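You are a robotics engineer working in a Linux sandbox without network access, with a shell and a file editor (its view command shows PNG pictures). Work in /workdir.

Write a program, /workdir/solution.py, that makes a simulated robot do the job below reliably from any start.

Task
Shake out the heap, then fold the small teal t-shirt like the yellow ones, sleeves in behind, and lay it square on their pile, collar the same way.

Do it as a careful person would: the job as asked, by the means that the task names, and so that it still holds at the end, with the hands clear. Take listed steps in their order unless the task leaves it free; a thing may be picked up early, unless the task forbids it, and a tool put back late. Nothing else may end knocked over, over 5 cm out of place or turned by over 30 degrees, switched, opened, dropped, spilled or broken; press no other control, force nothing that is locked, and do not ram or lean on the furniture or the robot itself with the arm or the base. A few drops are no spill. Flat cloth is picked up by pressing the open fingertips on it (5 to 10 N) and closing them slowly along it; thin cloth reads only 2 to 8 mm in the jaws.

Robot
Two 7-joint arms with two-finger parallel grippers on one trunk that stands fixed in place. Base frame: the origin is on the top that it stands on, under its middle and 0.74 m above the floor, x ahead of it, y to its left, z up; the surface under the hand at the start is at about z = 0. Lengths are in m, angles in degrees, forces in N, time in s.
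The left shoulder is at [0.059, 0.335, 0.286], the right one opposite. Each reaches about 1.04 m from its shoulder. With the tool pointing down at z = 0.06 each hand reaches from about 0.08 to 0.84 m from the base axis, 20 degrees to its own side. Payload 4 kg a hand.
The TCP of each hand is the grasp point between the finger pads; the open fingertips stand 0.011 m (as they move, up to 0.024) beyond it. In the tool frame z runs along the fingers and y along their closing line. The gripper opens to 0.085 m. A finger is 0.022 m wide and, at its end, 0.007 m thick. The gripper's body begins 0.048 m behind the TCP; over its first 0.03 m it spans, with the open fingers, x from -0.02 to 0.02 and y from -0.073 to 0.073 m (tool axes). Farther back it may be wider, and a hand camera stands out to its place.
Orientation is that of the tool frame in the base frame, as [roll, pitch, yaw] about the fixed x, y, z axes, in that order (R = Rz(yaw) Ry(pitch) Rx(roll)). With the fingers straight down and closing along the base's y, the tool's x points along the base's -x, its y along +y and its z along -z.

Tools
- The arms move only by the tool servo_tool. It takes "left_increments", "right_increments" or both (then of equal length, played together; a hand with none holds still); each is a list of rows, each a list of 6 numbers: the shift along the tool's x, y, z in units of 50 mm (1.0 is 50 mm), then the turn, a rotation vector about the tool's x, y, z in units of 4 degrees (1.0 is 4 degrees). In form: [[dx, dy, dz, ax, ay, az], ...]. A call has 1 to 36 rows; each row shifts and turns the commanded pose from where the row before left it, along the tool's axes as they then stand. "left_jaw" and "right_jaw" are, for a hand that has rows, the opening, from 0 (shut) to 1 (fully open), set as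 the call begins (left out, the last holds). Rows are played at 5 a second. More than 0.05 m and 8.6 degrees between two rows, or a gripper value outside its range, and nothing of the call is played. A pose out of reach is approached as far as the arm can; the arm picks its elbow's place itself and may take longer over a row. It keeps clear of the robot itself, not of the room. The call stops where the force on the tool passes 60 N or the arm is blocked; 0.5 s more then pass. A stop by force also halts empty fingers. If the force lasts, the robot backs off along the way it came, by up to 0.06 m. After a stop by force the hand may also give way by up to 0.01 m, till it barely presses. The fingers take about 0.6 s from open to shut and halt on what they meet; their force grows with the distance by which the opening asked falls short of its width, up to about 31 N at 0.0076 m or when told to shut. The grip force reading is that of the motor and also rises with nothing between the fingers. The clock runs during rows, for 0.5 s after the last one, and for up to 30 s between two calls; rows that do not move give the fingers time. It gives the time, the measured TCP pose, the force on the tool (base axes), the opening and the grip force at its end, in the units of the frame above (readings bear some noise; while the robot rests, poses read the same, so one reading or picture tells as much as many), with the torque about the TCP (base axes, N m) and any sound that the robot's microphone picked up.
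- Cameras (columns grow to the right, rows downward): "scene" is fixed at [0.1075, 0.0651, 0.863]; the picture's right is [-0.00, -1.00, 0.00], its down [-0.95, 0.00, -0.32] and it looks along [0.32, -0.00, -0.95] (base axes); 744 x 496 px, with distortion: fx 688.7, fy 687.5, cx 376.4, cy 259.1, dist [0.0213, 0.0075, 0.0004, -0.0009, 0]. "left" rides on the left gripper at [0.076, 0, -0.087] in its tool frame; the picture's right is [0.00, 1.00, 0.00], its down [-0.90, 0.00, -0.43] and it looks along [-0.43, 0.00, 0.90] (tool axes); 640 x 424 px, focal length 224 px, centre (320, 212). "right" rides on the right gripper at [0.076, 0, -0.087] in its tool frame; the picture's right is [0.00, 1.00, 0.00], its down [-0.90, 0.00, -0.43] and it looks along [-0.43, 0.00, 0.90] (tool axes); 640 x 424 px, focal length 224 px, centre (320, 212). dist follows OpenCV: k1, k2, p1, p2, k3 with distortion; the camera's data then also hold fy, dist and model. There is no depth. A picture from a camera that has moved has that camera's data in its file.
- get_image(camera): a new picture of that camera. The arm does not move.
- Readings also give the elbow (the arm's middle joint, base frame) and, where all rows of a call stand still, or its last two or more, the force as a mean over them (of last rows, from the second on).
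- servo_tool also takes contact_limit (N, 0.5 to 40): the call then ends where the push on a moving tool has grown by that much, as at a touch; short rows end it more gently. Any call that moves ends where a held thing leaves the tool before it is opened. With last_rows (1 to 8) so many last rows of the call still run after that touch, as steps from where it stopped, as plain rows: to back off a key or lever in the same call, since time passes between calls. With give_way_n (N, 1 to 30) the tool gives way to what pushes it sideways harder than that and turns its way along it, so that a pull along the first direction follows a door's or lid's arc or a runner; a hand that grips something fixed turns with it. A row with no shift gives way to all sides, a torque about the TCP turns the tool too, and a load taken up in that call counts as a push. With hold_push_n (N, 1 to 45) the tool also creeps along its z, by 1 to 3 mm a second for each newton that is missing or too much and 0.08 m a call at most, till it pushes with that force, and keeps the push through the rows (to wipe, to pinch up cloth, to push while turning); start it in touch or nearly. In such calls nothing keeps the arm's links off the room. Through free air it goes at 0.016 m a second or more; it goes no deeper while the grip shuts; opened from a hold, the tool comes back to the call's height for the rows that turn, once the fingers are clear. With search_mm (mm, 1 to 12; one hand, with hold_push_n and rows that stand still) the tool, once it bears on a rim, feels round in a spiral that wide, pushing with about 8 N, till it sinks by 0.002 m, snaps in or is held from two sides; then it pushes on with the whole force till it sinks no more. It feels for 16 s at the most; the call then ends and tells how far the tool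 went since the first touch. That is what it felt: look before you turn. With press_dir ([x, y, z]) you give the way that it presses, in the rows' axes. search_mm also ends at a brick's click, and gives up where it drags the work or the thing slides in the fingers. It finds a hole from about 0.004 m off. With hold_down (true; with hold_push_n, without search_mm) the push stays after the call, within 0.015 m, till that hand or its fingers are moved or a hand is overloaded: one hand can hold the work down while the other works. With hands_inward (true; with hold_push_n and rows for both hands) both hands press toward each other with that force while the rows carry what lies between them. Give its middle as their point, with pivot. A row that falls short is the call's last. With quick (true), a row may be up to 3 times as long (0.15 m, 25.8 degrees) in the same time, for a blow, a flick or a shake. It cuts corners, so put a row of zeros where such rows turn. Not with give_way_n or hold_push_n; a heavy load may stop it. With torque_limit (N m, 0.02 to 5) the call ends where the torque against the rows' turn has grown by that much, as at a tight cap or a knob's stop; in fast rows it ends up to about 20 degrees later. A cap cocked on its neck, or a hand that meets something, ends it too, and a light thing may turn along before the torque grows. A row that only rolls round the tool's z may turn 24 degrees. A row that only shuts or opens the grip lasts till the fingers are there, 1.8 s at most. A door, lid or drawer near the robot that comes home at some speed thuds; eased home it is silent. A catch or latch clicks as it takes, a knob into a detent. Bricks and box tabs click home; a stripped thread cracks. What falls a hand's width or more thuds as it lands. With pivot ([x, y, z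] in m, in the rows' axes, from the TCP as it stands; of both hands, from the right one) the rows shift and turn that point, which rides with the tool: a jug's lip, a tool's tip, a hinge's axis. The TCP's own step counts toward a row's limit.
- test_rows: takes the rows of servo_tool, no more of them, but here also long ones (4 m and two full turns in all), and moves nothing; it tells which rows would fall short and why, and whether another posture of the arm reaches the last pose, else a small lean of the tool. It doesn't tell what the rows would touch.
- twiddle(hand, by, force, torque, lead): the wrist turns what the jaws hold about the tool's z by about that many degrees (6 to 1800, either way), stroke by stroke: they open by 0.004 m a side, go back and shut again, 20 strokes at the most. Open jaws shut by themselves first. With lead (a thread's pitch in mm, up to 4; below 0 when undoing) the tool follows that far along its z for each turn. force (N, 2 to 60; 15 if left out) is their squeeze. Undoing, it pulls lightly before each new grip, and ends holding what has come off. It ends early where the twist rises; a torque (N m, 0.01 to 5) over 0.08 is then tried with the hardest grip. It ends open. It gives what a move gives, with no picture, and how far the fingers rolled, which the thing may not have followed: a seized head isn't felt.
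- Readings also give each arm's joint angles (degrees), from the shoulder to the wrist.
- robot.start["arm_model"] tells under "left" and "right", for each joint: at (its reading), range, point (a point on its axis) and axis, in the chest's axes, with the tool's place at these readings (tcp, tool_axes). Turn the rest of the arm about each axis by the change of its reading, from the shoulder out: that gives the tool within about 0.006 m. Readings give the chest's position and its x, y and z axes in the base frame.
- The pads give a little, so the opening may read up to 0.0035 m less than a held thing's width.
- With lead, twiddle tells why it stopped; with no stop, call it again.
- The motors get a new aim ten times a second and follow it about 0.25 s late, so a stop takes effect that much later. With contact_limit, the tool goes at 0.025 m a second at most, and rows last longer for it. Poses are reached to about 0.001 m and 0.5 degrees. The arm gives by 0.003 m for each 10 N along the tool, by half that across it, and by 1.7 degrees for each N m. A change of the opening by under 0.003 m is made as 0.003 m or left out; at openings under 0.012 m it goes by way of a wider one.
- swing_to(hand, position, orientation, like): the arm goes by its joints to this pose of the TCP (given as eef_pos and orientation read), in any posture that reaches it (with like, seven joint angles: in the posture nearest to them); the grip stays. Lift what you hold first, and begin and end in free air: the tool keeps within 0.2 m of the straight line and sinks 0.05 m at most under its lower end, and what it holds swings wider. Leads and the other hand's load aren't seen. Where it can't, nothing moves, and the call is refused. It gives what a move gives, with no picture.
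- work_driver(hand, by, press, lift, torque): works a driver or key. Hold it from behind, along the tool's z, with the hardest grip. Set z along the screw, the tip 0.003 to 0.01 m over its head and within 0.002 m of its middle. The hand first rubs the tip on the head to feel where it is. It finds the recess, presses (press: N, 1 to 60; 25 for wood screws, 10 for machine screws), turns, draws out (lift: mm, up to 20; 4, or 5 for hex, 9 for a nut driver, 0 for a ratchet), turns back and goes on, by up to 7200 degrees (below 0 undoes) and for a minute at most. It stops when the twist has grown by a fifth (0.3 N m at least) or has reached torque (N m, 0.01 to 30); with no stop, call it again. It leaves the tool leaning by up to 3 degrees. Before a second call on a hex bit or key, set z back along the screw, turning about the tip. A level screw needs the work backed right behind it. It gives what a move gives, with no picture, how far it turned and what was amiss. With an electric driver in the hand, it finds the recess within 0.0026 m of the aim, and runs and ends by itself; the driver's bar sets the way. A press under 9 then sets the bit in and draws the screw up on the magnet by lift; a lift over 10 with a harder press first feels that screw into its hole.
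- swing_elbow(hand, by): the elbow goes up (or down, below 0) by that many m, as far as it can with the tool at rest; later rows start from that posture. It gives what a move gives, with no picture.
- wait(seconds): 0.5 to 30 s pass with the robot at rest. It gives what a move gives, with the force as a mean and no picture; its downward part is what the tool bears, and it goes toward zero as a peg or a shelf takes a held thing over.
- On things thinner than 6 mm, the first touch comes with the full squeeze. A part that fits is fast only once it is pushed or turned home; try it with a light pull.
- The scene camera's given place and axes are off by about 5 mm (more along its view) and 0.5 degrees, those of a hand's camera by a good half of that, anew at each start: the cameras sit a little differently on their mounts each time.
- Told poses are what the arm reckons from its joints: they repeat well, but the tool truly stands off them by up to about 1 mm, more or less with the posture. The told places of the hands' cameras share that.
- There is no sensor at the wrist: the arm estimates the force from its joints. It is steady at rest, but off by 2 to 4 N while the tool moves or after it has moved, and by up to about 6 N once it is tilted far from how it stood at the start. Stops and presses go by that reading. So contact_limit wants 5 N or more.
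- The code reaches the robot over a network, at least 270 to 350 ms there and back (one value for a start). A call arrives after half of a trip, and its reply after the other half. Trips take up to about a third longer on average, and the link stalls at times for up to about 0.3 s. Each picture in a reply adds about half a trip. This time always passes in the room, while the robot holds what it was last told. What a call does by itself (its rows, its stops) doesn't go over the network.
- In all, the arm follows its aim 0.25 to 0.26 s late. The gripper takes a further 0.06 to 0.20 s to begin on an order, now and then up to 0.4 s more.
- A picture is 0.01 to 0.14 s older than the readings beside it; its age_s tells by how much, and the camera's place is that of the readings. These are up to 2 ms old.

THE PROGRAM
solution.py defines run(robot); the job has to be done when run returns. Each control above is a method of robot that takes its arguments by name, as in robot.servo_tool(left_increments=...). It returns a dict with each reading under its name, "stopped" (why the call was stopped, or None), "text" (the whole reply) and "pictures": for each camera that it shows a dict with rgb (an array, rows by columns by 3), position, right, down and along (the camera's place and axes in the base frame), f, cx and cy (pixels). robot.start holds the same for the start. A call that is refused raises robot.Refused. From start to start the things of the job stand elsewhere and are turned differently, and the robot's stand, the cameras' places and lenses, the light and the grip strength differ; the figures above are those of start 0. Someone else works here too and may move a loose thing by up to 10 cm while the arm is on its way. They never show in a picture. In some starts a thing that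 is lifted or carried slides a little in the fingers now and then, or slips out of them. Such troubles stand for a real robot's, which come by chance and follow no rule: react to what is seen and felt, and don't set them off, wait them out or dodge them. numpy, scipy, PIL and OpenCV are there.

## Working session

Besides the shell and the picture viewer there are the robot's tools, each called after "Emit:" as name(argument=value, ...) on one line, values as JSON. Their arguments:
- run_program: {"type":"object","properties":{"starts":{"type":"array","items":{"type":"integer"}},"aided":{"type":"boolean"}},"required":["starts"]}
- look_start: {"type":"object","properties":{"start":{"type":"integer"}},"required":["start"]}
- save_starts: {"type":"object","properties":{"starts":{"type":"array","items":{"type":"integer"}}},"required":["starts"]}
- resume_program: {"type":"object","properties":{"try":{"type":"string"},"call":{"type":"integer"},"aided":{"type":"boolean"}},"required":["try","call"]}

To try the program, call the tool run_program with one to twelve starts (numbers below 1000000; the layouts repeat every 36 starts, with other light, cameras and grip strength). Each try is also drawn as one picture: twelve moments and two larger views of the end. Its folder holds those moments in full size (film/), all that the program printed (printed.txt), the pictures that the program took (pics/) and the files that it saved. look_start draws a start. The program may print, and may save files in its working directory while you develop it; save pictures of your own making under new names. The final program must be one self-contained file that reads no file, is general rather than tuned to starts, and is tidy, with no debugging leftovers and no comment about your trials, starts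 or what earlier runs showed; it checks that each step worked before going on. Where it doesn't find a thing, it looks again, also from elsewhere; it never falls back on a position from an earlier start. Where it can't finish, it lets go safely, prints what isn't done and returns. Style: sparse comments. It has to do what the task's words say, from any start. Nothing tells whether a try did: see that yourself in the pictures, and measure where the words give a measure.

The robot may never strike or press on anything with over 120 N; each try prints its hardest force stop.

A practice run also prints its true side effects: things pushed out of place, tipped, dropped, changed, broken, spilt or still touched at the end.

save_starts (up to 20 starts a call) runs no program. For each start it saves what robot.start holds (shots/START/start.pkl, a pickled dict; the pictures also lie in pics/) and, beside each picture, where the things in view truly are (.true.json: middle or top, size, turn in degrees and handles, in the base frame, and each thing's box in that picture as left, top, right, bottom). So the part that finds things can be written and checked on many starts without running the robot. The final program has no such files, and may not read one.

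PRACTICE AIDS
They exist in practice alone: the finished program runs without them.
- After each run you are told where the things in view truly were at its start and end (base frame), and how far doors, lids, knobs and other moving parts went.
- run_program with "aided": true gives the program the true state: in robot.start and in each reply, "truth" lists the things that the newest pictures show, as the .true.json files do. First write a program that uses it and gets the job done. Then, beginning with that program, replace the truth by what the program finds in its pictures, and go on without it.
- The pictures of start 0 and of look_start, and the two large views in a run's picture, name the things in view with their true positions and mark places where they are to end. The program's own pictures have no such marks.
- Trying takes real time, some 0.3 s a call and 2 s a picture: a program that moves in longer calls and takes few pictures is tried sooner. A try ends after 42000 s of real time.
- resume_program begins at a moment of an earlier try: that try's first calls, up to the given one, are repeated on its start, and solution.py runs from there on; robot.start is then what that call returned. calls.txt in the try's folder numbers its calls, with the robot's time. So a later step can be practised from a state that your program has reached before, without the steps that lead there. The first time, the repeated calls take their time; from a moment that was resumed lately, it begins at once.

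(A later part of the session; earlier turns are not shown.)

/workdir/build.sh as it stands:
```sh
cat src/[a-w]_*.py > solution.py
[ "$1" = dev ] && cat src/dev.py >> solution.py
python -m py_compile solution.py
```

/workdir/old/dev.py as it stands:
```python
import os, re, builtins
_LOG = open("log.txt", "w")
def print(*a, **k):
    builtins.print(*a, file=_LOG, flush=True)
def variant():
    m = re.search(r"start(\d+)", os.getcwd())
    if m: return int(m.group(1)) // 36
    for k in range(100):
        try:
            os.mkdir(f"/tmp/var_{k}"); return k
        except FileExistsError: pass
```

```bash
cd /workdir && cat src/a_head.py src/b_kin.py src/c_arms.py src/dev.py
```

```text
"""Shake out the teal t-shirt, fold it and lay it on the pile of yellow ones.

A hand's pose is [x, y, z, yaw, lean_x, lean_y]: the place of the shut fingertips' lowest edge,
the heading of the tool's x and the way in which the fingers lean out of the vertical (degrees).
"""
from collections import namedtuple
from contextlib import suppress
from heapq import heappop, heappush
from itertools import combinations, product

import cv2
import numpy as np
from scipy import ndimage
from scipy.optimize import minimize
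from scipy.spatial.distance import cdist
from scipy.spatial.transform import Rotation
from scipy.stats import theilslopes

HANDS = ("left", "right")
OTHER = {"left": "right", "right": "left"}
SIDE = {"left": 1, "right": -1}
BASES = {hand: np.array([0.06, 0.33 * SIDE[hand]]) for hand in HANDS}
SHOULDER_Z, UPPER_ARM, FOREARM, WRIST, FINGERTIP = 0.286, 0.421, 0.3144, 0.3095, 0.0248
FULL_OPENING = 0.085
CLEAR_Z = 0.13


class Trouble(Exception):
    """A step did not work; the job goes on from a fresh look."""


class Blocked(Trouble):
    """An arm could not follow its rows."""


def first(items):
    return items[0]


def wrap(angle):
    return (angle + 180.0) % 360.0 - 180.0


def heading(v):
    return np.degrees(np.arctan2(v[..., 1], v[..., 0]))


def along(angle):
    return np.stack([np.cos(np.radians(angle)), np.sin(np.radians(angle))], -1)


def length(v):
    return np.sqrt(np.einsum("...i,...i", v, v))


def cross(a, b):
    return a[:, [1, 2, 0]] * b[:, [2, 0, 1]] - a[:, [2, 0, 1]] * b[:, [1, 2, 0]]


def unit(v):
    return v / (length(v)[..., None] + 1e-12)


def turned(v, angle):
    return np.asarray(v, float) @ np.array([along(angle), along(angle + 90)])


def pose(xy, z, yaw, lean=(0.0, 0.0)):
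    return np.array([*xy, z, yaw, *lean], float)


def shifted(poses, xy=(0, 0), z=0.0):
    return {hand: q + pose(xy, z, 0) for hand, q in poses.items()}


# ---------------------------------------------------------------- what the arms can reach

HAND_BALLS = np.array([[0, 0, -0.005, 0.025], [0, 0.035, -0.07, 0.033], [0, -0.035, -0.07, 0.033],
                       [-0.01, 0, -0.13, 0.055], [0.078, 0, -0.10, 0.03], [0.045, 0, -0.17, 0.05],
                       [0, 0, -0.22, 0.045], [0, 0, -0.31, 0.055]])
RADII = np.r_[HAND_BALLS[:, 3], 0.045, 0.045, 0.05, 0.07, 0.05, 0.05, 0.05]
TRUNK_BALLS = [[0.01, 0, 0.03, 0.06], [0.01, 0, 0.1, 0.06]] + [[-0.02, 0, z, 0.03] for z in np.arange(0.2, 0.9, 0.08)]
BASE_BALLS = {hand: [[*BASES[hand], z, r] for z, r in ((0.03, 0.05), (0.1, 0.05), (0.17, 0.05), (0.27, 0.07))]
              for hand in HANDS}
FIXED_BALLS = {hand: np.array(TRUNK_BALLS + BASE_BALLS[OTHER[hand]]) for hand in HANDS}


def tool_frames(poses):
    """TCP places and tool axes of fingertip poses."""
    poses = np.atleast_2d(poses)
    (c, s), o = along(poses[:, 3]).T, np.zeros(len(poses))
    tilt = Rotation.from_rotvec(np.stack([poses[:, 5], -poses[:, 4], o], 1), degrees=True).as_matrix()
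    axes = tilt @ np.stack([c, s, o, s, -c, o, o, o, o - 1], 1).reshape(-1, 3, 3)
    tcp = poses[:, :3] - axes[:, :, 2] * FINGERTIP
    tcp[:, :2] += axes[:, :2, 0] * 0.0066 * np.clip(axes[:, 2:, 0] / 0.25, -1, 1)
    tcp[:, 2] += 0.011 * np.abs(axes[:, 2, 0])
    return tcp, axes


def unwound(hand, xy, yaw):
    out = heading(xy - BASES[hand])
    return out + wrap(yaw - out)


def gaps(these, these_radii, those, those_radii):
    """Least gap between each of these sets of balls and each of those."""
    d = cdist(np.concatenate(these.swapaxes(0, 1)), np.concatenate(those)).reshape(len(these_radii), len(these), len(those), -1)
    d -= these_radii[:, None, None, None]
    return (d.min(0) - those_radii).min(2)


def elbow_up(hand, poses):
    """Joint angles, wrist and elbow of an arm that stays in one upright plane."""
    def angle(a, b, axis):
        return np.degrees(np.arctan2((cross(a, b) * axis).sum(1), (a * b).sum(1)))

    tcp, axes = tool_frames(poses)
    fingers, shoulder = axes[:, :, 2], np.append(BASES[hand], SHOULDER_Z)
    wrist = tcp - fingers * WRIST
    v = wrist - shoulder
    reach, out = length(v), unit(v * [1, 1, 0])
    cosine = (UPPER_ARM ** 2 + reach ** 2 - FOREARM ** 2) / (2 * UPPER_ARM * reach)
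    rise = np.arcsin(v[:, 2] / reach) + np.arccos(np.clip(cosine, -1, 1))
    upper = out * np.cos(rise)[:, None] + np.outer(np.sin(rise), [0, 0, 1])
    elbow, normal = shoulder + UPPER_ARM * upper, out[:, [1, 0, 2]] * [-1, 1, 0]
    forearm = unit(wrist - elbow)
    hinge, side = unit(cross(forearm, fingers)), SIDE[hand]
    joints = [-side * heading(out), 90 - np.degrees(rise), 0 * rise, angle(upper, forearm, normal),
              side * angle(normal, hinge, forearm), angle(forearm, fingers, hinge),
              side * angle(cross(fingers, hinge), axes[:, :, 0], fingers)]
    return np.array(joints), wrist, elbow


def posture(hand, poses):
    """Room left to the arm's limits (m) and balls that cover the arm."""
    poses, shoulder = np.atleast_2d(poses), np.append(BASES[hand], SHOULDER_Z)
    tcp, axes = tool_frames(poses)
    joints, wrist, elbow = elbow_up(hand, poses)
    wound = SIDE[hand] * (heading(poses[:, :2] - BASES[hand]) - poses[:, 3])
    j5, j6, j7 = np.abs([joints[4], joints[5], wound + wrap(joints[6] - wound)])
    reach, radius = length(wrist - shoulder), length(wrist[:, :2] - BASES[hand])
    balls = tcp[:, None] + HAND_BALLS[:, :3] @ axes.transpose(0, 2, 1)
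    to_base = (length(balls[:, :, :2] - BASES[hand]) - HAND_BALLS[:, 3]).min(1) - 0.07
    to_table = (balls[:, 1:, 2] - HAND_BALLS[1:, 3]).min(1) - 0.025
    links = [wrist + (elbow - wrist) * t for t in (0.25, 0.5, 0.75, 1)]
    links += [elbow + (shoulder - elbow) * t for t in (0.25, 0.5, 0.75)]
    balls, fixed = np.concatenate([balls, np.stack(links, 1)], 1), FIXED_BALLS[hand]
    to_trunk = gaps(balls, RADII, fixed[None, :, :3], fixed[:, 3])[:, 0] - 0.01
    room = np.min([0.722 - reach, reach - 0.262, radius - 0.15, to_base, to_table, to_trunk, 0.002 * (112 - j6),
                   0.002 * (j6 - 10), 0.001 * (125 - j5), 0.001 * (164 - j7)], 0)
    return room, balls


def strain(room, steepness=1500):
    return np.maximum(0.03 - room, 0) ** 2 * 1500 + np.maximum(-room, 0) * steepness


def meeting(left, right):
    """Strain of each posture of the left arm beside each of the right; no arm is to pass over the other."""
    def from_top(a, b):
        return gaps(a[:, 9:, :2], RADII[9:], b[:, :, :2], RADII)

    over = np.minimum(from_top(left, right), from_top(right, left).T)
    return strain(gaps(left, RADII, right, RADII) - 0.005) + strain(over + 0.02, 300)


def path_strain(path):
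    (room_l, balls_l), (room_r, balls_r) = (posture(hand, [poses[hand] for poses in path]) for hand in HANDS)
    return strain(room_l) + strain(room_r) + np.diag(meeting(balls_l, balls_r))


def swing(start, goal, steps=8):
    """Poses from start to goal, each hand going round its arm's base."""
    def polar(hand, q):
        out = heading(q[:2] - BASES[hand])
        return np.array([out, length(q[:2] - BASES[hand]), q[2], q[3] - out, *turned(q[4:], -out)])

    def between(hand, t):
        p = polar(hand, start[hand]) * (1 - t) + polar(hand, goal[hand]) * t
        return pose(BASES[hand] + along(p[0]) * p[1], p[2], p[3] + p[0], turned(p[4:], p[0]))

    return [{hand: between(hand, k / steps) for hand in HANDS} for k in range(1, steps + 1)]


def aside(hand):
    return pose(BASES[hand] + 0.38 * along(25 * SIDE[hand]), 0.36, 25 * SIDE[hand])


def view_pose(hand, target, height, turn=0.0):
    """Cost and pose that show the target in the part of the picture which the fingers leave free."""
    out = heading(target - BASES[hand])
    options, costs = [], []
    for slant, lower in product(range(-24, 45, 4), (0, 0.05, 0.1, 0.15)):
        q = pose((0, 0), 0, out + turn, along(out) * slant + along(out + turn) * 8.5)
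        (tcp,), (axes,) = tool_frames(q)
        camera = np.append(target - along(out) * (height - lower) * np.tan(np.radians(slant)), height - lower)
        q[:3] = camera - tcp - axes @ [0.076, 0, -0.087]
        options.append(q)
        costs.append((slant / 30) ** 2 + lower * 10)
    costs = costs + strain(posture(hand, options)[0])
    return costs.min(), options[costs.argmin()]


# ---------------------------------------------------------------- moving

class Arms:
    def __init__(self, robot):
        self.robot = robot
        self.read(robot.start)

    def read(self, reply):
        self.reply, self.at = reply, {}
        for hand in HANDS:
            axes = Rotation.from_euler("xyz", reply[hand + "_orientation"], degrees=True).as_matrix()
            lean = unit(axes[:2, 2]) * np.degrees(np.arccos(np.clip(-axes[2, 2], -1, 1)))
            yaw = heading(Rotation.from_rotvec([-lean[1], lean[0], 0], degrees=True).apply(axes[:, 0]))
            q = pose((0, 0), 0, yaw, lean)
            q[:3] = reply[hand + "_eef_pos"] - tool_frames(q)[0][0]
            by_joint = heading(q[:2] - BASES[hand]) - SIDE[hand] * reply[hand + "_joint angles"][6]
            q[3] = by_joint + wrap(yaw - by_joint)
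            self.at[hand] = q

    def width(self, hand):
        return self.reply[hand + "_width"]

    def force(self, hand):
        return np.array(self.reply[hand + "_contact_force"])

    def picture(self, camera):
        return self.robot.get_image(camera=camera)["pictures"][camera]

    def play(self, path, jaw=None, **options):
        """Run a path of poses, one for each row."""
        for row in range(0, len(path), 36):
            part, call = path[row:row + 36], dict(options)
            for hand in part[0]:
                tcp, axes = tool_frames([self.at[hand]] + [poses[hand] for poses in part])
                back = axes[:-1].transpose(0, 2, 1)
                shifts = (back @ np.diff(tcp, axis=0)[:, :, None])[:, :, 0]
                turns = Rotation.from_matrix(back @ axes[1:]).as_rotvec(degrees=True)
                call[hand + "_increments"] = np.c_[shifts / 0.05, turns / 4].tolist()
                if length(shifts).max() > 0.0495 or length(turns).max() > 8.5:
                    call["quick"] = True
                if jaw is not None:
                    call[hand + "_jaw"] = jaw / FULL_OPENING
            try:
                self.read(self.robot.servo_tool(**call))
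            except self.robot.Refused as refusal:
                raise Trouble(f"a move was refused: {refusal}")
            stopped = self.reply["stopped"]
            if stopped and "other arm" not in stopped:
                raise Trouble(stopped)
            if stopped or "out of reach" in self.reply["text"] and self.distance(part[-1]) > 0.01:
                raise Blocked("a hand fell short of its aim")

    def distance(self, poses):
        return max(length((q - self.at[hand]) * [1, 1, 1, 0.001, 0.001, 0.001]) for hand, q in poses.items())

    def move(self, *stops, step=0.04, turn=8.0, jaw=None, tries=3):
        """Go straight from stop to stop."""
        path, last = [], self.at
        for stop in stops:
            change = {hand: stop[hand] - last[hand] for hand in stop}
            rows = int(np.ceil(max(max(length(d[:3]) / step, length(d[3:]) * 1.1 / turn, 1) for d in change.values())))
            path += [{hand: last[hand] + change[hand] * k / rows for hand in stop} for k in range(1, rows + 1)]
            last = stop
        pauses = [row for row in range(12, len(path) - 4, 12) if min(q[2] for q in path[row].values()) > 0.27]
        try:
            for start, end in zip([0] + pauses, pauses + [len(path)]):
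                if start:
                    self.raise_elbows(0.12)
                self.play(path[start:end], jaw)
        except Blocked:
            if not tries or not self.raise_elbows():
                raise
            done = np.argmin([self.distance(poses) for poses in path])
            self.move(*path[done:], step=step, turn=turn, tries=tries - 1)

    def stay(self, rows, jaw=None, hands=HANDS, **options):
        self.play([{hand: self.at[hand] for hand in hands}] * rows, jaw, **options)

    def swing_to(self, hand, q, like):
        (tcp,), (axes,) = tool_frames(q)
        with suppress(self.robot.Refused):
            self.read(self.robot.swing_to(hand=hand, position=tcp.tolist(), like=like.tolist(),
                                          orientation=Rotation.from_matrix(axes).as_euler("xyz", degrees=True).tolist()))

    def raise_elbows(self, drift=0.03):
        """Rows let the elbows drift; bring them back up in small steps, which keep the tools in place."""
        raised = False
        for hand, q in self.at.items():
            joints, _, elbow = elbow_up(hand, q)
            if length(elbow[0] - self.reply[hand + "_elbow"]) > drift:
                now, raised = np.array(self.reply[hand + "_joint angles"]), True
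                for like in np.linspace(now, joints[:, 0], 2 + int(np.abs(joints[:, 0] - now).max() / 25))[1:]:
                    self.swing_to(hand, q, like)
                log("  elbow", hand, now, self.reply[hand + "_joint angles"], length(elbow[0] - self.reply[hand + "_elbow"]))
        return raised

    def swing_by_joints(self, goal):
        for hand in HANDS + HANDS[:1]:
            if self.distance({hand: goal[hand]}) > 0.005:
                self.swing_to(hand, goal[hand], elbow_up(hand, goal[hand])[0][:, 0])

    def rise(self):
        if min(q[2] for q in self.at.values()) < CLEAR_Z - 0.01:
            goal = {hand: pose(q[:2], max(q[2], CLEAR_Z), q[3], q[4:]) for hand, q in self.at.items()}
            try:
                self.move(goal)
            except Blocked:
                self.swing_by_joints({hand: q + pose(unit(aside(hand)[:2] - q[:2]) * 0.04, 0, 0) for hand, q in goal.items()})

    def travel(self, goal, jaw=None):
        """Take the empty hands through free air, by a way that keeps the arms apart."""
        self.rise()
        start, goal, rest = self.at, {**self.at, **goal}, {hand: aside(hand) for hand in HANDS}
        routes = [[goal], [rest, goal]]
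        for hand in HANDS:
            other = OTHER[hand]
            routes += [[{**start, hand: goal[hand]}, goal], [{**goal, other: rest[other]}, goal],
                       [{**start, other: rest[other]}, goal],
                       [{**start, other: rest[other]}, {**goal, other: rest[other]}, goal],
                       [{**start, hand: rest[hand]}, rest, {**goal, other: rest[other]}, goal]]
        paths = [sum((swing(a, b) for a, b in zip([start] + route, route)), []) for route in routes]
        path = min(paths, key=lambda p: path_strain(p).max() + 0.03 * len(p))
        try:
            self.move(*path, step=0.1, turn=20, jaw=jaw)
        except Blocked:
            self.swing_by_joints(goal)
            if self.distance(goal) > 0.02:
                self.swing_by_joints(rest)
                self.swing_by_joints(goal)
            if self.distance(goal) > 0.02:
                raise


# ---- dev
import os, re, builtins, time, pickle, json
_LOG = open("log.txt", "w")
def log(*a):
    builtins.print(*[np.round(x,3).tolist() if isinstance(x,(np.ndarray,np.floating,float)) else x for x in a], file=_LOG, flush=True)
def print(*a, **k):
    log("PRINT",*a)
def variant():
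    return int(re.search(r"start(\d+)", os.getcwd()).group(1)) // 36
_play, _picture = Arms.play, Arms.picture
def _play2(s, path, jaw=None, **o):
    t0=time.time()
    try: _play(s,path,jaw,**o)
    finally:
        r=s.reply
        log("  servo",len(path),"jaw" if jaw is not None else "",jaw if jaw is not None else "","t",r["time_s"],"real %.0f"%(time.time()-t0),r["stopped"] or "",*[f'{h[0]}:{np.round(s.at[h][:3],3).tolist()}{np.round(s.at[h][3:]).astype(int).tolist()} F{r[h+"_contact_force"]} w{r[h+"_width"]} g{r[h+"_grip_force"]}'.replace(", ",",") for h in HANDS],*[l for l in r["text"].split("\n") if not l.startswith(("left_","right_","chest","time_s")) and "joints allow" not in l and "truth" not in l[:10]])
def _picture2(s,camera):
    rep=s.robot.get_image(camera=camera)
    s.truth=rep.get("truth",[])
    fs=sorted(f for f in os.listdir("pics") if f.endswith(".png")) if os.path.isdir("pics") else []
    log("  look",camera,fs[-1:] ,[(t["own_corners"],t["neck"],t["lies_open"],t["top_z"]) for t in s.truth if "teal" in t["name"]])
    with open("looks.jsonl","a") as f: f.write(json.dumps(dict(camera=camera,file=fs[-1:],t=s.reply["time_s"],truth=s.truth,at={h:s.at[h].tolist() for h in HANDS},joints={h:s.reply[h+"_joint angles"] for h in HANDS}))+"\n")
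    p=rep["pictures"][camera]
    if fs:
        os.makedirs("kept",exist_ok=True)
        pickle.dump({**p,"rgb":cv2.imencode(".jpg",np.asarray(p["rgb"],np.uint8),[1,95,cv2.IMWRITE_JPEG_SAMPLING_FACTOR,cv2.IMWRITE_JPEG_SAMPLING_FACTOR_444])[1]},open("kept/"+fs[-1][:-4]+".pkl","wb"))
    return p
Arms.play, Arms.picture = _play2, _picture2
def side_views(job):
    pile=job.room.pile; opts=[]
    for h,d,fl,r in product(HANDS,(90,-90,70,-70,110,-110),(90,-90),(.2,.16)):
        a=pile.angle+d; xy=pile.origin-along(a)*r-along(a+fl)*.076
        q=pose(xy,.05,unwound(h,xy,a+fl),along(a)*62)
        opts.append((strain(posture(h,[q,q+pose((0,0),.13,0)])[0]).sum()+abs(abs(d)-90)/10+(.2-r)*10,h,q))
    c,h,q=min(opts,key=first)
    with suppress(Trouble):
        job.arms.travel({h:q+pose((0,0),.13,0),OTHER[h]:aside(OTHER[h])}); job.arms.raise_elbows(); job.arms.move({h:q}); job.arms.picture(h); job.arms.rise()
        return "SIDEVIEW"
```

```bash
cd /workdir && cat src/d_see.py
```

```text
# ---------------------------------------------------------------- seeing

CELL = 0.0025
CORNER = np.array([-0.05, -0.85])
GRID = CORNER + CELL * np.moveaxis(np.mgrid[:400, :680], 0, -1)
PILE_TOP = 0.042
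BODY_HALF, BODY_LENGTH = 0.16, 0.435


def mirrored(left, right=None):
    return np.array(left + [(u, -v) for u, v in (right or left)[::-1] if v])


def resampled(line, step):
    run = np.r_[0, np.cumsum(length(np.diff(line, axis=0)))]
    marks = np.linspace(0, run[-1], int(run[-1] / step) + 2)
    return np.c_[np.interp(marks, run, line[:, 0]), np.interp(marks, run, line[:, 1])]


def closed(line):
    return np.r_[line, line[:1]]


# Outlines as (towards the collar, to the left): a yellow shirt from its middle, the teal one from its hem.
FOLDED = mirrored([(0.094, 0), (0.097, 0.03), (0.104, 0.049), (0.092, 0.058), (0.082, 0.088), (0, 0.089),
                   (-0.1, 0.082), (-0.11, 0.072), (-0.112, 0)])
NECKLINE = mirrored([(0.08, -0.053), (0.06, -0.045), (0.045, -0.03), (0.036, 0)])
NECK = [(0.422, 0), (BODY_LENGTH, 0.047), (0.42, 0.058), (0.408, 0.091)]
OPEN_SIDE = NECK + [(0.385, 0.16), (0.35, 0.21), (0.265, 0.185), (0.265, BODY_HALF), (0, BODY_HALF), (0, 0)]
FOLDED_SIDE = NECK + [(0, 0.085), (0, 0)]
SPREAD, STRIP = mirrored(OPEN_SIDE), mirrored(FOLDED_SIDE)
PACKET = mirrored(NECK + [(0.223, 0.089), (0.213, 0.08), (0.213, 0)])
STAGES = (SPREAD, mirrored(FOLDED_SIDE, OPEN_SIDE), STRIP, PACKET)


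class Frame(namedtuple("Frame", "origin angle")):
    def world(self, points):
        return self.origin + turned(points, self.angle)

    def local(self, points):
        return turned(points - self.origin, -self.angle)


def sample(raster, points):
    cells = np.moveaxis((np.atleast_2d(points) - CORNER) / CELL, -1, 0)
    return ndimage.map_coordinates(raster, cells, order=1, output=float, mode="nearest")


def filled(polygon):
    cells = np.round((polygon - CORNER) / CELL).astype(np.int32)[:, ::-1]
    return cv2.fillPoly(np.zeros(GRID.shape[:2], np.uint8), [cells.copy()], 1) > 0


def depth(mask):
    """How far each cell lies inside the mask (m); below 0 outside."""
    inside, outside = (cv2.distanceTransform(m.astype(np.uint8), cv2.DIST_L2, 5) for m in (mask, ~mask))
    return np.clip(np.where(mask, inside - 0.5, 0.5 - outside), -1e4, 1e4) * CELL


def grown(mask, by):
    return depth(mask) > -by


def main_part(mask, weight=1.0):
    labels, count = ndimage.label(mask)
    return labels == np.bincount(labels.ravel(), (mask * weight).ravel())[1:].argmax() + 1 if count else mask


def project(picture, points):
    d = points - picture["position"]
    ahead = np.maximum(d @ picture["along"], 1e-3)
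    x, y = d @ picture["right"] / ahead, d @ picture["down"] / ahead
    if picture.get("dist") is not None:
        k1, k2, p1, p2, k3 = picture["dist"]
        r = np.minimum(x * x + y * y, 1.5)
        gain = 1 + k1 * r + k2 * r ** 2 + k3 * r ** 3
        x, y = x * gain + 2 * p1 * x * y + p2 * (r + 2 * x * x), y * gain + p1 * (r + 2 * y * y) + 2 * p2 * x * y
    return picture["f"] * x + picture["cx"], picture.get("fy", picture["f"]) * y + picture["cy"]


def colours(picture, points, on_hand=True):
    """The picture's colours at a raster of points, and which of them it shows."""
    u, v = (np.clip(w, -9, 9999).astype(np.float32) for w in project(picture, points))
    rows, columns = picture["rgb"].shape[:2]
    seen = (u > 1) & (u < columns - 2) & (v > 1) & (v < rows - 2)
    if on_hand:
        seen &= v < picture["cy"] + 18 + np.maximum(np.abs(u - picture["cx"]) - 115, 0)
    return cv2.remap(np.asarray(picture["rgb"], np.float32), u, v, cv2.INTER_LINEAR), seen


def from_above(picture, z, on_hand=True):
    return colours(picture, np.dstack([GRID, np.full(GRID.shape[:2], z)]), on_hand)


def tealness(rgb):
    red, green, blue = np.moveaxis(cv2.GaussianBlur(rgb, (0, 0), 0.7), -1, 0)
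    return 0.6 * green + 0.35 * blue - red - 4


def find_table(pictures):
    """The table is the bright area on which all pictures agree, up to its straight edges."""
    bright, dark = np.zeros((2, *GRID.shape[:2]), bool)
    near = length(GRID - [0.3, 0]) < 0.2
    for picture in pictures:
        rgb, seen = from_above(picture, 0)
        red, green, blue = np.moveaxis(cv2.GaussianBlur(rgb, (0, 0), 1), -1, 0)
        light = green > 0.6 * np.percentile(green[seen & near], 70)
        bright |= seen & light
        dark |= seen & ~light & (tealness(rgb) < 0)
    core = grown(main_part(grown(bright & ~dark, -0.06)), 0.06)
    border, table = dark & grown(core, 0.004), np.ones_like(core)
    for _ in range(5):
        lines = cv2.HoughLines(border.astype(np.uint8), 2, np.radians(0.5), 100)
        if lines is None:
            break
        offset, angle = lines[0].ravel()[:2]
        beyond = (GRID - CORNER) @ [np.sin(angle), np.cos(angle)] - offset * CELL
        beyond *= -np.sign(beyond[core].mean())
        border &= np.abs(beyond) > 0.02
        if (beyond[core] > 0).mean() < 0.1:
            table &= beyond < 0
    return table & grown(core, 0.3)


def pile_evidence(picture, table, on_hand=True):
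    """Rasters of edges towards yellow (two) and of dark seams."""
    rgb, seen = from_above(picture, PILE_TOP - 0.004, on_hand)
    red, green, blue = np.moveaxis(cv2.GaussianBlur(rgb, (0, 0), 1.3), -1, 0)
    hue = np.degrees(np.arctan2(1.732 * (green - blue), np.maximum(2 * red - green - blue, 1)))
    slope = np.array(np.gradient(hue + 0.2 * (green - blue)))
    seams = np.tanh((cv2.GaussianBlur(green + blue, (0, 0), 4) - green - blue) / 10)
    usable = grown(seen & table & (tealness(rgb) < 0), -0.008)
    return np.array([*(slope / np.sqrt((slope ** 2).sum(0) + 2.0)), seams], np.float32) * usable


def pile_marks():
    rim, seam = resampled(closed(FOLDED), 0.005), resampled(NECKLINE, 0.005)
    return (rim[1:] + rim[:-1]) / 2, turned(unit(np.diff(rim, axis=0)), 90), seam


def pile_score(evidence, frame):
    rim, inward, seam = pile_marks()
    rim, inward = frame.world(rim), turned(inward, frame.angle)
    edges = sample(evidence[0], rim) * inward[:, 0] + sample(evidence[1], rim) * inward[:, 1]
    return edges.mean() + 0.2 * sample(evidence[2], frame.world(seam)).mean()


def refined(score, frame, reach=1, tries=150):
    """The nearby frame with the highest score, after that score."""
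    def moved(p):
        return Frame(frame.origin + p[:2] * 0.005, frame.angle + p[2] * 2)

    best = minimize(lambda p: -score(moved(p)), np.zeros(3), method="Nelder-Mead",
                    options=dict(initial_simplex=np.eye(4, 3, -1) * reach, xatol=0.03, fatol=1, maxfev=tries))
    return -best.fun, moved(best.x)


def find_pile(evidence):
    """Score, lead over the opposite collar direction, and frame of the best match to a folded shirt."""
    rim, inward, _ = pile_marks()
    soft = [cv2.GaussianBlur(layer, (0, 0), 1.5)[::2, ::2] for layer in evidence[:2]]
    peaks = []
    for angle in range(0, 360, 8):
        cells = tuple(np.round(turned(rim, angle) / (2 * CELL)).astype(int).T + 30)
        match = 0
        for layer, weights in zip(soft, turned(inward, angle).T):
            kernel = np.zeros((61, 61), np.float32)
            np.add.at(kernel, cells, weights)
            match = match + cv2.filter2D(layer, -1, kernel, borderType=cv2.BORDER_CONSTANT)
        peaks.append((match.max(), angle, GRID[::2, ::2].reshape(-1, 2)[match.argmax()]))
    fits = [refined(lambda f: pile_score(evidence, f), Frame(place - along(angle) * flip / 180 * 0.015, angle + flip))
            for _, angle, place in sorted(peaks, key=first)[-3:] for flip in (0, 180)]
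    score, frame = max(fits, key=first)
    return score, score - max(s for s, f in fits if abs(wrap(f.angle - frame.angle)) > 60), frame


def crease(picture, frame, side, near):
    """Points (u, distance from the axis) of a side's edge that a hand camera sees from close by."""
    u, v = np.meshgrid(np.arange(0.02, 0.39, 0.002), np.arange(0.04, 0.16, 0.001), indexing="ij")
    rgb, seen = colours(picture, np.dstack([frame.world(np.dstack([u, side * v])), np.full(u.shape, 0.008)]))
    teal = ndimage.binary_opening(seen & (tealness(rgb) > 0), np.ones((3, 3)))
    rows, columns = np.arange(len(u)), (teal * v).argmax(1)
    clear = ndimage.minimum_filter1d(seen, 15, mode="constant")[rows, columns]
    return np.c_[u[:, 0], v[0, columns]][clear & (np.abs(u[:, 0] - near) < 0.09)]


Corner = namedtuple("Corner", "place inward turn")
Match = namedtuple("Match", "mean worst overhang frame")


class Cloth:
    """The teal shirt as seen from above; later pictures fill in what the first does not show."""

    def __init__(self, pictures, table, z=0.005):
        rgb, seen = from_above(pictures[0], z)
        for more, shown in (from_above(picture, z) for picture in pictures[1:]):
            rgb, seen = np.where(seen[..., None], rgb, more), seen | shown
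        strength = tealness(rgb)
        teal = seen & (strength > 0) & grown(table, 0.05)
        teal &= main_part(grown(teal, 0.004), np.maximum(strength, 0))
        self.mask = grown(grown(ndimage.binary_fill_holes(teal), -0.003), 0.003)
        self.area = self.mask.sum() * CELL ** 2
        self.found = self.area > 0.008
        if self.found:
            self.unseen = GRID[grown(self.mask, 0.008) & ~seen]
            self.depth = depth(self.mask)
            self.pattern = self.mask & (strength < -8)
            self.teal, self.light = teal, rgb[..., 1]
            rim = max(cv2.findContours(self.mask.astype(np.uint8), cv2.RETR_EXTERNAL, cv2.CHAIN_APPROX_NONE)[0], key=len)
            rim = resampled(closed(CORNER + CELL * rim[:, 0, ::-1]), CELL)[:-1]
            self.rim = ndimage.gaussian_filter1d(rim, 1, axis=0, mode="wrap")
            self.middle = (rim.min(0) + rim.max(0)) / 2

    def shows_print(self):
        return self.pattern.sum() * CELL ** 2 > 0.001

    def corners(self):
        """Place, inward direction and turn (degrees) of each corner that sticks out."""
        ahead, behind = unit(np.roll(self.rim, -10, 0) - self.rim), unit(np.roll(self.rim, 10, 0) - self.rim)
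        inward = unit(ahead + behind)
        turn = np.degrees(np.arccos(np.clip(-(ahead * behind).sum(1), -1, 1)))
        turn *= sample(self.depth, self.rim + 0.008 * inward) > 0
        peaks = (turn == ndimage.maximum_filter1d(turn, 17, mode="wrap")) & (turn > 25)
        return [Corner(self.rim[i], inward[i], turn[i]) for i in np.flatnonzero(peaks)]

    def misfit(self, frame, points, cap=0.015):
        return np.minimum(np.abs(sample(self.depth, frame.world(points))), cap)

    def fit(self, frame, points):
        return refined(lambda f: -self.misfit(f, points).mean(), frame, 2)[1]

    def match(self, outline, angle):
        """Mean misfit, worst misfit (both without the sleeves), overhang and frame of the outline's best fit."""
        marks = resampled(closed(outline), 0.01)
        marks = marks[(marks[:, 0] < 0.24) | (np.abs(marks[:, 1]) < 0.11)]
        middle = (outline.min(0) + outline.max(0)) / 2
        fits = [self.fit(Frame(GRID[self.mask].mean(0) - turned(middle, a), a), marks) for a in (angle, angle - 20, angle + 20)]
        frame = self.fit(min(fits, key=lambda f: self.misfit(f, marks).mean()), marks)
        misfit = self.misfit(frame, marks, 0.05)
        return Match(misfit.mean(), misfit.max(), -sample(depth(filled(frame.world(outline))), self.rim).min(), frame)

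    def hem(self):
        """The best straight edge of the body's width between two square sides: its flaw and frame."""
        def marks(half):
            return resampled(mirrored([(0.14, -half), (0, -half)]), 0.012)

        def flaw(frame, half):
            return self.misfit(frame, marks(half), 0.04).mean() / 0.005 + abs(half - BODY_HALF) / 0.025

        options = []
        for angle in range(0, 360, 4):
            u, v = turned(self.rim, -angle).T
            sides = v[(u > u.min() + 0.03) & (u < u.min() + 0.1)]
            options.append((Frame(turned((u.min() + 0.004, (sides.min() + sides.max()) / 2), angle), angle), np.ptp(sides) / 2))
        frame, half = min(options, key=lambda option: flaw(*option))
        frame = self.fit(frame, marks(half))
        return flaw(frame, half), frame

    def lies_face_down(self, hem):
        """The print is on the front; the top of the shirt may be turned over onto the body or under it."""
        top = np.median(self.ends(hem, [-0.09, -0.07, 0.07, 0.09])[1])
        chest = hem.world(list(product(np.linspace(top - 0.14, top - 0.006, 40), np.linspace(-0.03, 0.03, 20))))
        printed = sample(self.teal, chest).mean() < 0.975
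        lines = 1 - cv2.GaussianBlur(self.light, (0, 0), 1) / (cv2.GaussianBlur(self.light, (0, 0), 3) + 1)
        u, slope, v = np.meshgrid(np.arange(0.05, top - 0.03, 0.002), np.linspace(0, 0.7, 12), np.linspace(0.06, 0.14, 30))
        shoulders = min(sample(lines, hem.world(np.stack([u + slope * (v - 0.1), side * v], -1))).mean(2).max()
                        for side in (1, -1))
        log("face", top, sample(self.teal, chest).mean(), shoulders)
        return not printed if top > 0.31 else printed == (shoulders > 0.028)

    def outermost(self, frame, way, free):
        """A grip just inside the free place that lies farthest along this way in the frame."""
        way, inner = turned(unit(np.array(way, float)), frame.angle), self.depth > 0.007
        return GRID[inner][(GRID[inner] @ way + 3 * np.minimum(free[inner] + 0.005, 0)).argmax()]

    def edge(self, frame, side, u):
        """How far the cloth reaches to one side of the frame's axis, at each u."""
        v = np.arange(0, 0.3, 0.001)
        points = np.stack(np.broadcast_arrays(np.reshape(u, (-1, 1)), side * v), -1)
        return np.squeeze(((sample(self.depth, frame.world(points)) > 0) * v).max(1))

    def ends(self, frame, v):
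        """Where the cloth begins and ends along the frame's axis, at each v."""
        u = np.arange(-0.3, 0.6, 0.001)
        points = np.stack(np.broadcast_arrays(u, np.reshape(v, (-1, 1))), -1)
        inside = sample(self.depth, frame.world(points)) > 0
        return u[inside.argmax(1)], u[::-1][inside[:, ::-1].argmax(1)]

    def strip(self, frame):
        """The frame along the middle of the folded strip, from its hem, with its half width there and its length."""
        u = np.linspace(0.03, 0.37, 25)
        left, right = self.edge(frame, 1, u), self.edge(frame, -1, u)
        slope, offset = theilslopes((left - right) / 2, u)[:2]
        frame = Frame(frame.world((0, offset)), frame.angle + np.degrees(slope))
        near, far = self.ends(frame, np.linspace(-0.07, 0.07, 29))
        hem = np.median(near)
        return Frame(frame.world((hem, 0)), frame.angle), (left[0] + right[0]) / 2, far.max() - hem
```

```bash
cd /workdir && cat src/e_plan.py src/f_site.py; cat tmp/lib.py tmp/st.py tmp/tc.py tmp/ed.py; df -h /workdir
```

```text
# ---------------------------------------------------------------- planning for two hands

# Two grips at a height; the fingers may be tilted about the line between them, best by the first of the tilts.
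# Thick cloth needs more length to bend out of fingers that trail less: bend is that length for each degree.
Hold = namedtuple("Hold", "a b z tilts bend", defaults=[0.0])
Plan = namedtuple("Plan", "cost hands legs")
UPRIGHT, ANY_TILT = np.array([0]), np.array([0, 18, -18, 36, -36, 52, -52, 68, -68])
SCOOP, TRAILING = np.array([18, 10, 26]), np.array([20, 32, 8, -4, -16, -28])
SLANTS = np.array([-30, -15, 0, 10, 20, 30, 40])
ORDERS = (HANDS, HANDS[::-1])


def hold_across(frame, u, half, z, tilts=ANY_TILT, bend=0.0):
    return Hold(*frame.world([(u, half), (u, -half)]), z, tilts * np.sign(half), bend)


def held(at, hands):
    return Hold(at[hands[0]][:2], at[hands[1]][:2], at[hands[0]][2], ANY_TILT)


def hand_options(hand, place, hold, inward, yaws):
    """For each yaw and each slant towards the other hand, the two best poses, with their costs and balls."""
    yaw, slant, tilt = (x.ravel() for x in np.meshgrid(yaws, SLANTS, hold.tilts, indexing="ij"))
    across = along(heading(hold.a - hold.b) - 90)
    places = place + np.outer(hold.tilts[0] - tilt, across * hold.bend)
    poses = np.c_[places, np.full(len(yaw), hold.z), yaw, np.outer(slant, inward) + np.outer(tilt, across)]
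    room, balls = posture(hand, poses)
    liking = ((slant - 5) / 35) ** 2 + ((tilt - hold.tilts[0]) / 25) ** 2
    if hold.z < 0.06:
        room = np.minimum(room, posture(hand, poses + pose((0, 0), CLEAR_Z, 0))[0] + 0.005)
    else:
        liking *= 0.3
    costs = (strain(room) + liking).reshape(-1, len(hold.tilts))
    best = (costs.argsort(1)[:, :2] + np.arange(len(costs))[:, None] * len(hold.tilts)).reshape(len(yaws), -1)
    return np.c_[poses, slant, tilt][best], costs.ravel()[best], balls[best.ravel()]


def leading_up(before, after, hands):
    """Holds from one to the next that do not cross the arms."""
    def state(hold):
        line = (hold.a - hold.b) * SIDE[hands[0]]
        return np.array([*(hold.a + hold.b) / 2, hold.z, wrap(heading(line) - 90), length(line) / 2])

    start, change = state(before), state(after) - state(before)
    count = int(max(length(change[:3]) / 0.15, abs(change[3]) / 25)) + 1
    states = [start + change * k / count for k in range(1, count)]
    return [hold_across(Frame(s[:2], s[3]), 0, s[4] * SIDE[hands[0]], s[2]) for s in states] + [after]


def plan_holds(holds, hands, dense=True, at=None, firm=0.015):
    """Poses for holds[i] and the way there are legs[i]; hands[0] has grip a. With at, the grips are taken already.

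    A change of slant wrings the cloth; firm is its cost for each degree.
    """
    legs = [holds[:1]] + [leading_up(a, b, hands) if dense else [b] for a, b in zip(holds, holds[1:])]
    offsets, steps = {}, []
    for hold in sum(legs, []):
        places = dict(zip(hands, hold[:2]))
        facing = wrap(heading(places["left"] - places["right"]) - 90)
        options = []
        for hand in HANDS:
            if not steps:
                yaws = [at[hand][3]] if at else [unwound(hand, places[hand], facing + turn) for turn in (90, -90)]
                offsets[hand] = np.array(yaws) - facing
            inward = unit(places[OTHER[hand]] - places[hand])
            if at and not steps:
                options.append((np.array([[[*at[hand], at[hand][4:] @ inward, 0]]]), np.zeros((1, 1)), posture(hand, at[hand])[1]))
            else:
                options.append(hand_options(hand, places[hand], hold, inward, facing + offsets[hand]))
        (left, cost_l, balls_l), (right, cost_r, balls_r) = options
        costs = meeting(balls_l, balls_r).reshape(cost_l.shape + cost_r.shape) + np.add.outer(cost_l, cost_r)
        if hold.bend:
            costs += (np.subtract.outer(left[..., 7], right[..., 7]) / 16) ** 2
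        steps.append((left, right, costs.transpose(0, 2, 1, 3)))
    bounds = sum(costs.min((2, 3)) for _, _, costs in steps)
    best = (np.inf, [])
    for (i, j), bound in sorted(np.ndenumerate(bounds), key=lambda item: item[1]):
        if bound < best[0]:
            chain = [(left[i], right[j], costs[i, j]) for left, right, costs in steps]
            best = min(best, smoothest(chain, firm, 1 / 40 ** 2 if dense else 0), key=first)
    path = iter(best[1])
    return Plan(best[0], hands, [[next(path) for _ in leg] for leg in legs])


def smoothest(steps, firm, calm):
    """Pick a pose for each hand from each step, so that the costs and the changes of lean stay small."""
    def changes(before, after):
        change = before[:, None, 4:] - after[:, 4:]
        return calm * (change[..., :2] ** 2).sum(2) + firm * np.abs(change[..., 2])

    totals, links = [steps[0][2]], []
    for before, (left, right, costs) in zip(steps, steps[1:]):
        links.append((changes(before[0], left), changes(before[1], right)))
        total = (totals[-1][:, None] + links[-1][0][:, :, None]).min(0)
        totals.append((total[:, :, None] + links[-1][1]).min(1) + costs)
    picks = [np.unravel_index(totals[-1].argmin(), totals[-1].shape)]
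    for total, (left, right) in zip(totals[-2::-1], links[::-1]):
        i, j = picks[-1]
        picks.append(np.unravel_index((total + np.add.outer(left[:, i], right[:, j])).argmin(), total.shape))
    return totals[-1].min(), [{"left": left[i, :6], "right": right[j, :6]} for (left, right, _), (i, j) in zip(steps, picks[::-1])]


def best_plan(holds, dense=True, **options):
    return min((plan_holds(holds, hands, dense, **options) for hands in ORDERS), key=first)


# ---------------------------------------------------------------- where to work

INSET = 0.012
HEM_HANG = 0.415
PACKET_GRIP = 0.068
PACKET_MIDDLE = 0.325
PACKET_BITE = 0.014
PACKET_FIRM = 0.24
LEAST_COST = 1.2


def arched(start, end, arch):
    return [start, Hold((start.a + end.a) / 2, (start.b + end.b) / 2, arch * length(end.a - start.a), ANY_TILT[:3]), end]


def side_fold(frame, side, hem=(INSET, 0.148), sleeve=(0.345, 0.18), ends=(0.05, 0.05)):
    grips = np.array([hem, sleeve])
    return arched(Hold(*frame.world(grips * [1, side]), 0, UPRIGHT),
                  Hold(*frame.world(np.c_[grips[:, 0], ends] * [1, side]), 0.028, TRAILING * side), 0.375)


def half_fold(frame, half=0.083, total=BODY_LENGTH):
    return arched(hold_across(frame, INSET, half - 0.015, 0, UPRIGHT),
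                  hold_across(frame, 2 * total - 0.5, half - 0.015, 0.02, -TRAILING), 0.35)


def off_table(fold, half=PACKET_GRIP, bite=PACKET_BITE):
    return [hold_across(fold, bite, half, 0, SCOOP, -0.0003), hold_across(fold, 0.05, half, 0.1), hold_across(fold, 0.1, half, 0.295)]


def onto_pile(pile, half=PACKET_GRIP, bite=PACKET_BITE, size=0.22):
    """The packet hangs from its fold, brushes the pile's collar end and is drawn out over the pile."""
    end = bite + 0.005 - size / 2
    return [hold_across(pile, end + 0.22, -half, 0.295), hold_across(pile, end + 0.235, -half, 0.225),
            hold_across(pile, end + 0.185, -half, 0.205),
            hold_across(pile, end + 0.045, -half, PILE_TOP + 0.03, TRAILING, 0.0005),
            hold_across(pile, end, -half, PILE_TOP + 0.016, TRAILING, 0.0005)]


def laying(frame, half, hang):
    """Draw hanging cloth out on the table, so that its held edge ends at the frame's origin."""
    return [hold_across(frame, hang + 0.05, half, hang), hold_across(frame, hang / 2 + 0.025, half, hang / 2),
            hold_across(frame, 0.02, half, 0.015, TRAILING)]


class Room:
    """The free part of the table, and the best places on it for each step."""

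    def __init__(self, table, pile):
        self.table, self.pile, self.fold_sites = table, pile, {}
        edge, stack = depth(table), -depth(filled(pile.world(FOLDED)))
        robot = np.min([length(GRID - [0.01, 0]) - 0.06] + [length(GRID - base) - 0.05 for base in BASES.values()], 0)
        self.for_cloth = np.min([edge + 0.03, stack - 0.015, robot - 0.01], 0)
        self.for_fingers = np.min([edge - 0.022, stack - 0.05, robot - 0.03], 0)
        self.on_pile = -stack

    def crowding(self, origins, angle, cloth, grips):
        rooms = [sample(free, np.atleast_2d(origins)[:, None] + turned(points, angle)).min(1)
                 for free, points in ((self.for_cloth, cloth), (self.for_fingers, grips))]
        return 2 * sum(strain(room, 750) for room in rooms)

    def search(self, outline, grips, costs, tries, polish=0):
        """The frame where the outline and grips have room and the sum of the costs is least, after that sum."""
        def total(frame):
            return self.crowding(*frame, cloth, grips)[0] + sum(cost(frame) for cost in costs)

        rim = resampled(closed(outline), 0.04)
        middle = rim.mean(0)
        cloth = np.r_[outline, rim, (rim[::4] + middle) / 2, [middle]]
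        cells = np.array(list(product(np.arange(0.25, 0.6, 0.06), np.arange(-0.36, 0.37, 0.06))))
        places = cells[:, None] + list(product((0, -0.02, 0.02), repeat=2))
        options = []
        for angle in range(-180, 180, 15):
            origins = places - turned(middle, angle)
            crowd = self.crowding(origins.reshape(-1, 2), angle, cloth, grips).reshape(len(cells), -1)
            rank = crowd.min(1) + 15 * length(cells - [0.4, 0])
            options += [(rank[i], crowd[i, k], Frame(origins[i, k], angle)) for i, k in enumerate(crowd.argmin(1))]
        queue = sorted((crowd, n, 0, frame) for n, (_, crowd, frame) in enumerate(sorted(options, key=first)[:tries]))
        found = []
        while len(found) < max(polish, 1):
            value, n, done, frame = heappop(queue)
            if done < len(costs):
                heappush(queue, (value + costs[done](frame) - LEAST_COST, n, done + 1, frame))
            else:
                found.append((value + done * LEAST_COST, frame))
        for _, frame in found[:polish]:
            score, frame = refined(lambda f: -total(f), frame, 3, 50)
            found.append((-score, frame))
        return min(found, key=first)

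    def fold_site(self, hands):
        """Where hands that hold the hem in this order best lay the shirt face down, after its cost."""
        def lifted(frame):
            return off_table(Frame(frame.world((0.215, 0)), frame.angle))

        if hands not in self.fold_sites:
            costs = [lambda f: plan_holds(laying(f, 0.148, HEM_HANG), hands, False).cost,
                     lambda f: best_plan(half_fold(f), False).cost,
                     lambda f: best_plan(lifted(f)[:1] + onto_pile(self.pile)[1::3], False, firm=PACKET_FIRM).cost / 2,
                     lambda f: best_plan(side_fold(f, 1), False).cost,
                     lambda f: best_plan(side_fold(f, -1), False).cost,
                     lambda f: best_plan(lifted(f) + onto_pile(self.pile), firm=PACKET_FIRM).cost / 3]
            grips = mirrored([(0.345, 0.175), (INSET, 0.148), (0.005, 0.07)])
            self.fold_sites[hands] = self.search(SPREAD, grips, costs, 400, 2)
        return self.fold_sites[hands]

    def lay_site(self, at, half, hang, holding):
        """Cost, frame and order of hands for laying out what is held, to be taken up again by other corners."""
        sites = []
        for hands in ORDERS:
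            if len(holding) == 2:
                outline = mirrored([(hang - 0.03, 0.17), (0.1, 0.18), (0, half + 0.01)])
                grips = mirrored([(hang - 0.08, 0.15), (INSET, half)])
            else:
                line = [0, half if holding[0] == hands[0] else -half]
                outline, grips = mirrored([(hang, 0.08), (0, 0.03)]) + line, np.array([(0, 0), (hang - 0.05, 0)]) + line
            costs = [lambda f: best_plan([Hold(*f.world(grips[[0, -1]]), 0, UPRIGHT)]).cost,
                     lambda f: plan_holds([held(at, hands)] + laying(f, half, hang), hands, False, at).cost / 2,
                     lambda f: plan_holds([held(at, hands)] + laying(f, half, hang), hands, True, at).cost / 2]
            sites.append((*self.search(outline, grips, costs, 150), hands))
        return min(sites, key=first)


import sys,glob,time,json,pickle; sys.path.insert(0,'/workdir/tmp')
import geo,os
exec(''.join(open(f).read() for f in sorted(glob.glob('/workdir/src/[a-w]_*.py'))))
def L(f):
    k=f.replace('/pics/','/kept/')[:-4]+'.pkl'
    if os.path.exists(k):
        p=pickle.load(open(k,'rb')); p['rgb']=cv2.imdecode(p['rgb'],1)
    else: p=geo.load(f)
    for k in ('position','right','down','along'): p[k]=np.array(p[k])
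    return p
def log(*a): print(*[np.round(x,3).tolist() if isinstance(x,(np.ndarray,np.floating,float)) else x for x in a],end=' ')
exec(open('tmp/lib.py').read())
import re
# st.py run px_per_m kinds(e.g. h2 3 R) starts
def fr(l):
    m=re.search(r'origin=array\((\[.*?\])\), angle=(?:np.float64\()?([-\d.e]+)',l); return Frame(np.array(eval(m[1])),float(m[2]))
def cut(p,f,u0,u1,hv,k,z):
    u,v=np.meshgrid(u1-np.arange(int((u1-u0)*k))/k,hv-np.arange(int(2*hv*k))/k,indexing='ij')
    w=f.world(np.dstack([u,v])); return colours(p,np.dstack([w,0*u+z]))[0].astype(np.uint8)[:,:,::-1].copy()
def tiles(d,k,kinds):
    T=[]; pics=[]; s=d.split('start')[1]; looks=[json.loads(l) for l in open(d+'/looks.jsonl')]
    for l in open(d+'/log.txt'):
        m=re.match(r"  look \w+ \['(.*?)'",l)
        if m: pics.append(m[1]); continue
        if l.startswith('pile'): pile=fr(l)
        kind='h' if l.startswith('hem') else l[6] if l.startswith('stage') else 'R' if l.startswith('RESULT') else None
        if not kind or kind not in kinds: continue
        p=L(d+'/pics/'+pics[-1])
        if kind in 'h01': o=cut(p,fr(l),-.03,.47,.25,k,.005)
        elif kind=='2': o=cut(p,fr(l),-.03,.47,.125,k,.005)
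        elif kind=='3': o=cut(p,fr(l),.18,.47,.13,k,.01)
        else:
            ts=[t for x in looks for t in x['truth'] if 'yellow' in t['name'] and t['centre'][2]>.02]
            if ts: pile=Frame(np.array(ts[-1]['centre'][:2]),ts[-1]['yaw']+90)
            o=cut(p,pile,-.145,.145,.13,k,.05)
            cv2.rectangle(o,(int((.13-.0945)*k),int((.145-.1145)*k)),(int((.13+.0945)*k),int((.145+.1145)*k)),(0,0,255),1)
        cv2.putText(o,f"{s}:{pics[-1][:3]}",(2,11),0,.38,(0,0,0),1); T.append(o)
    return T
def sheet(T,W=1900):
    rows=[[]]
    for t in T:
        if sum(x.shape[1] for x in rows[-1])+t.shape[1]>W: rows.append([])
        rows[-1].append(t)
    W=max(sum(x.shape[1] for x in r) for r in rows); R=[]
    for r in rows:
        h=max(x.shape[0] for x in r); a=np.hstack([np.pad(x,((0,h-x.shape[0]),(0,0),(0,0))) for x in r]); R.append(np.pad(a,((0,0),(0,W-a.shape[1]),(0,0))))
    cv2.imwrite('tmp/a.jpg',np.vstack(R))
if __name__=='__main__':
    ds=[f'runs/{sys.argv[1]}_start{s}' for s in sys.argv[4:]] or sorted(glob.glob(f'runs/{sys.argv[1]}_*'),key=lambda d:int(d.split('start')[1]))
    sheet(sum((tiles(d,float(sys.argv[2]),sys.argv[3]) for d in ds),[]))
import sys,glob,json,numpy as np,re
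def rot(v,a):
    a=np.radians(a); return np.array(v)@np.array([[np.cos(a),-np.sin(a)],[np.sin(a),np.cos(a)]])
for d in sorted(sum((glob.glob(f'runs/{r}_*') for r in sys.argv[1:]),[]),key=lambda d:int(d.split('start')[1])):
    looks=[json.loads(l) for l in open(d+'/looks.jsonl')]
    ys=[t for x in looks for t in x['truth'] if 'yellow' in t['name'] and t['centre'][2]>.02]
    ts=[t for x in looks for t in x['truth'] if 'teal' in t['name']]
    if not ys: continue
    y=ys[-1]; t=ts[-1]; o=np.array(y['centre'][:2]); a=y['yaw']+90
    c=np.round(1000*rot(np.array(t['corners'])[:,:2]-o,a)).astype(int)
    c=c[np.argsort(np.arctan2(c[:,1],c[:,0]))]
    f=lambda p:np.round(1000*rot(np.array(p)[...,:2]-o,a)).astype(int).tolist()
    print(d.split('start')[1],'corners',c.tolist(),'ctr',f(t['centre']),'neck',f(t['neck']),'hem',f(t['own_corners'][:2]),'top',t['top_z'],y['size'][:2])
def sub(f,a,b,new):
    f='/workdir/src/'+f; s=open(f).read(); i=s.index(a); j=s.index(b,i) if b else len(s); open(f,'w').write(s[:i]+new+s[j:])
def rep(f,a,b):
    f='/workdir/src/'+f; s=open(f).read(); assert a in s,(f,a); open(f,'w').write(s.replace(a,b))
Filesystem      Size  Used Avail Use% Mounted on
/dev/vda        252G  1.7G   80G   2% /
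```

```bash
cd /workdir && cp -r src old/src_021 && sh build.sh dev && echo ok
```

```text
ok
```

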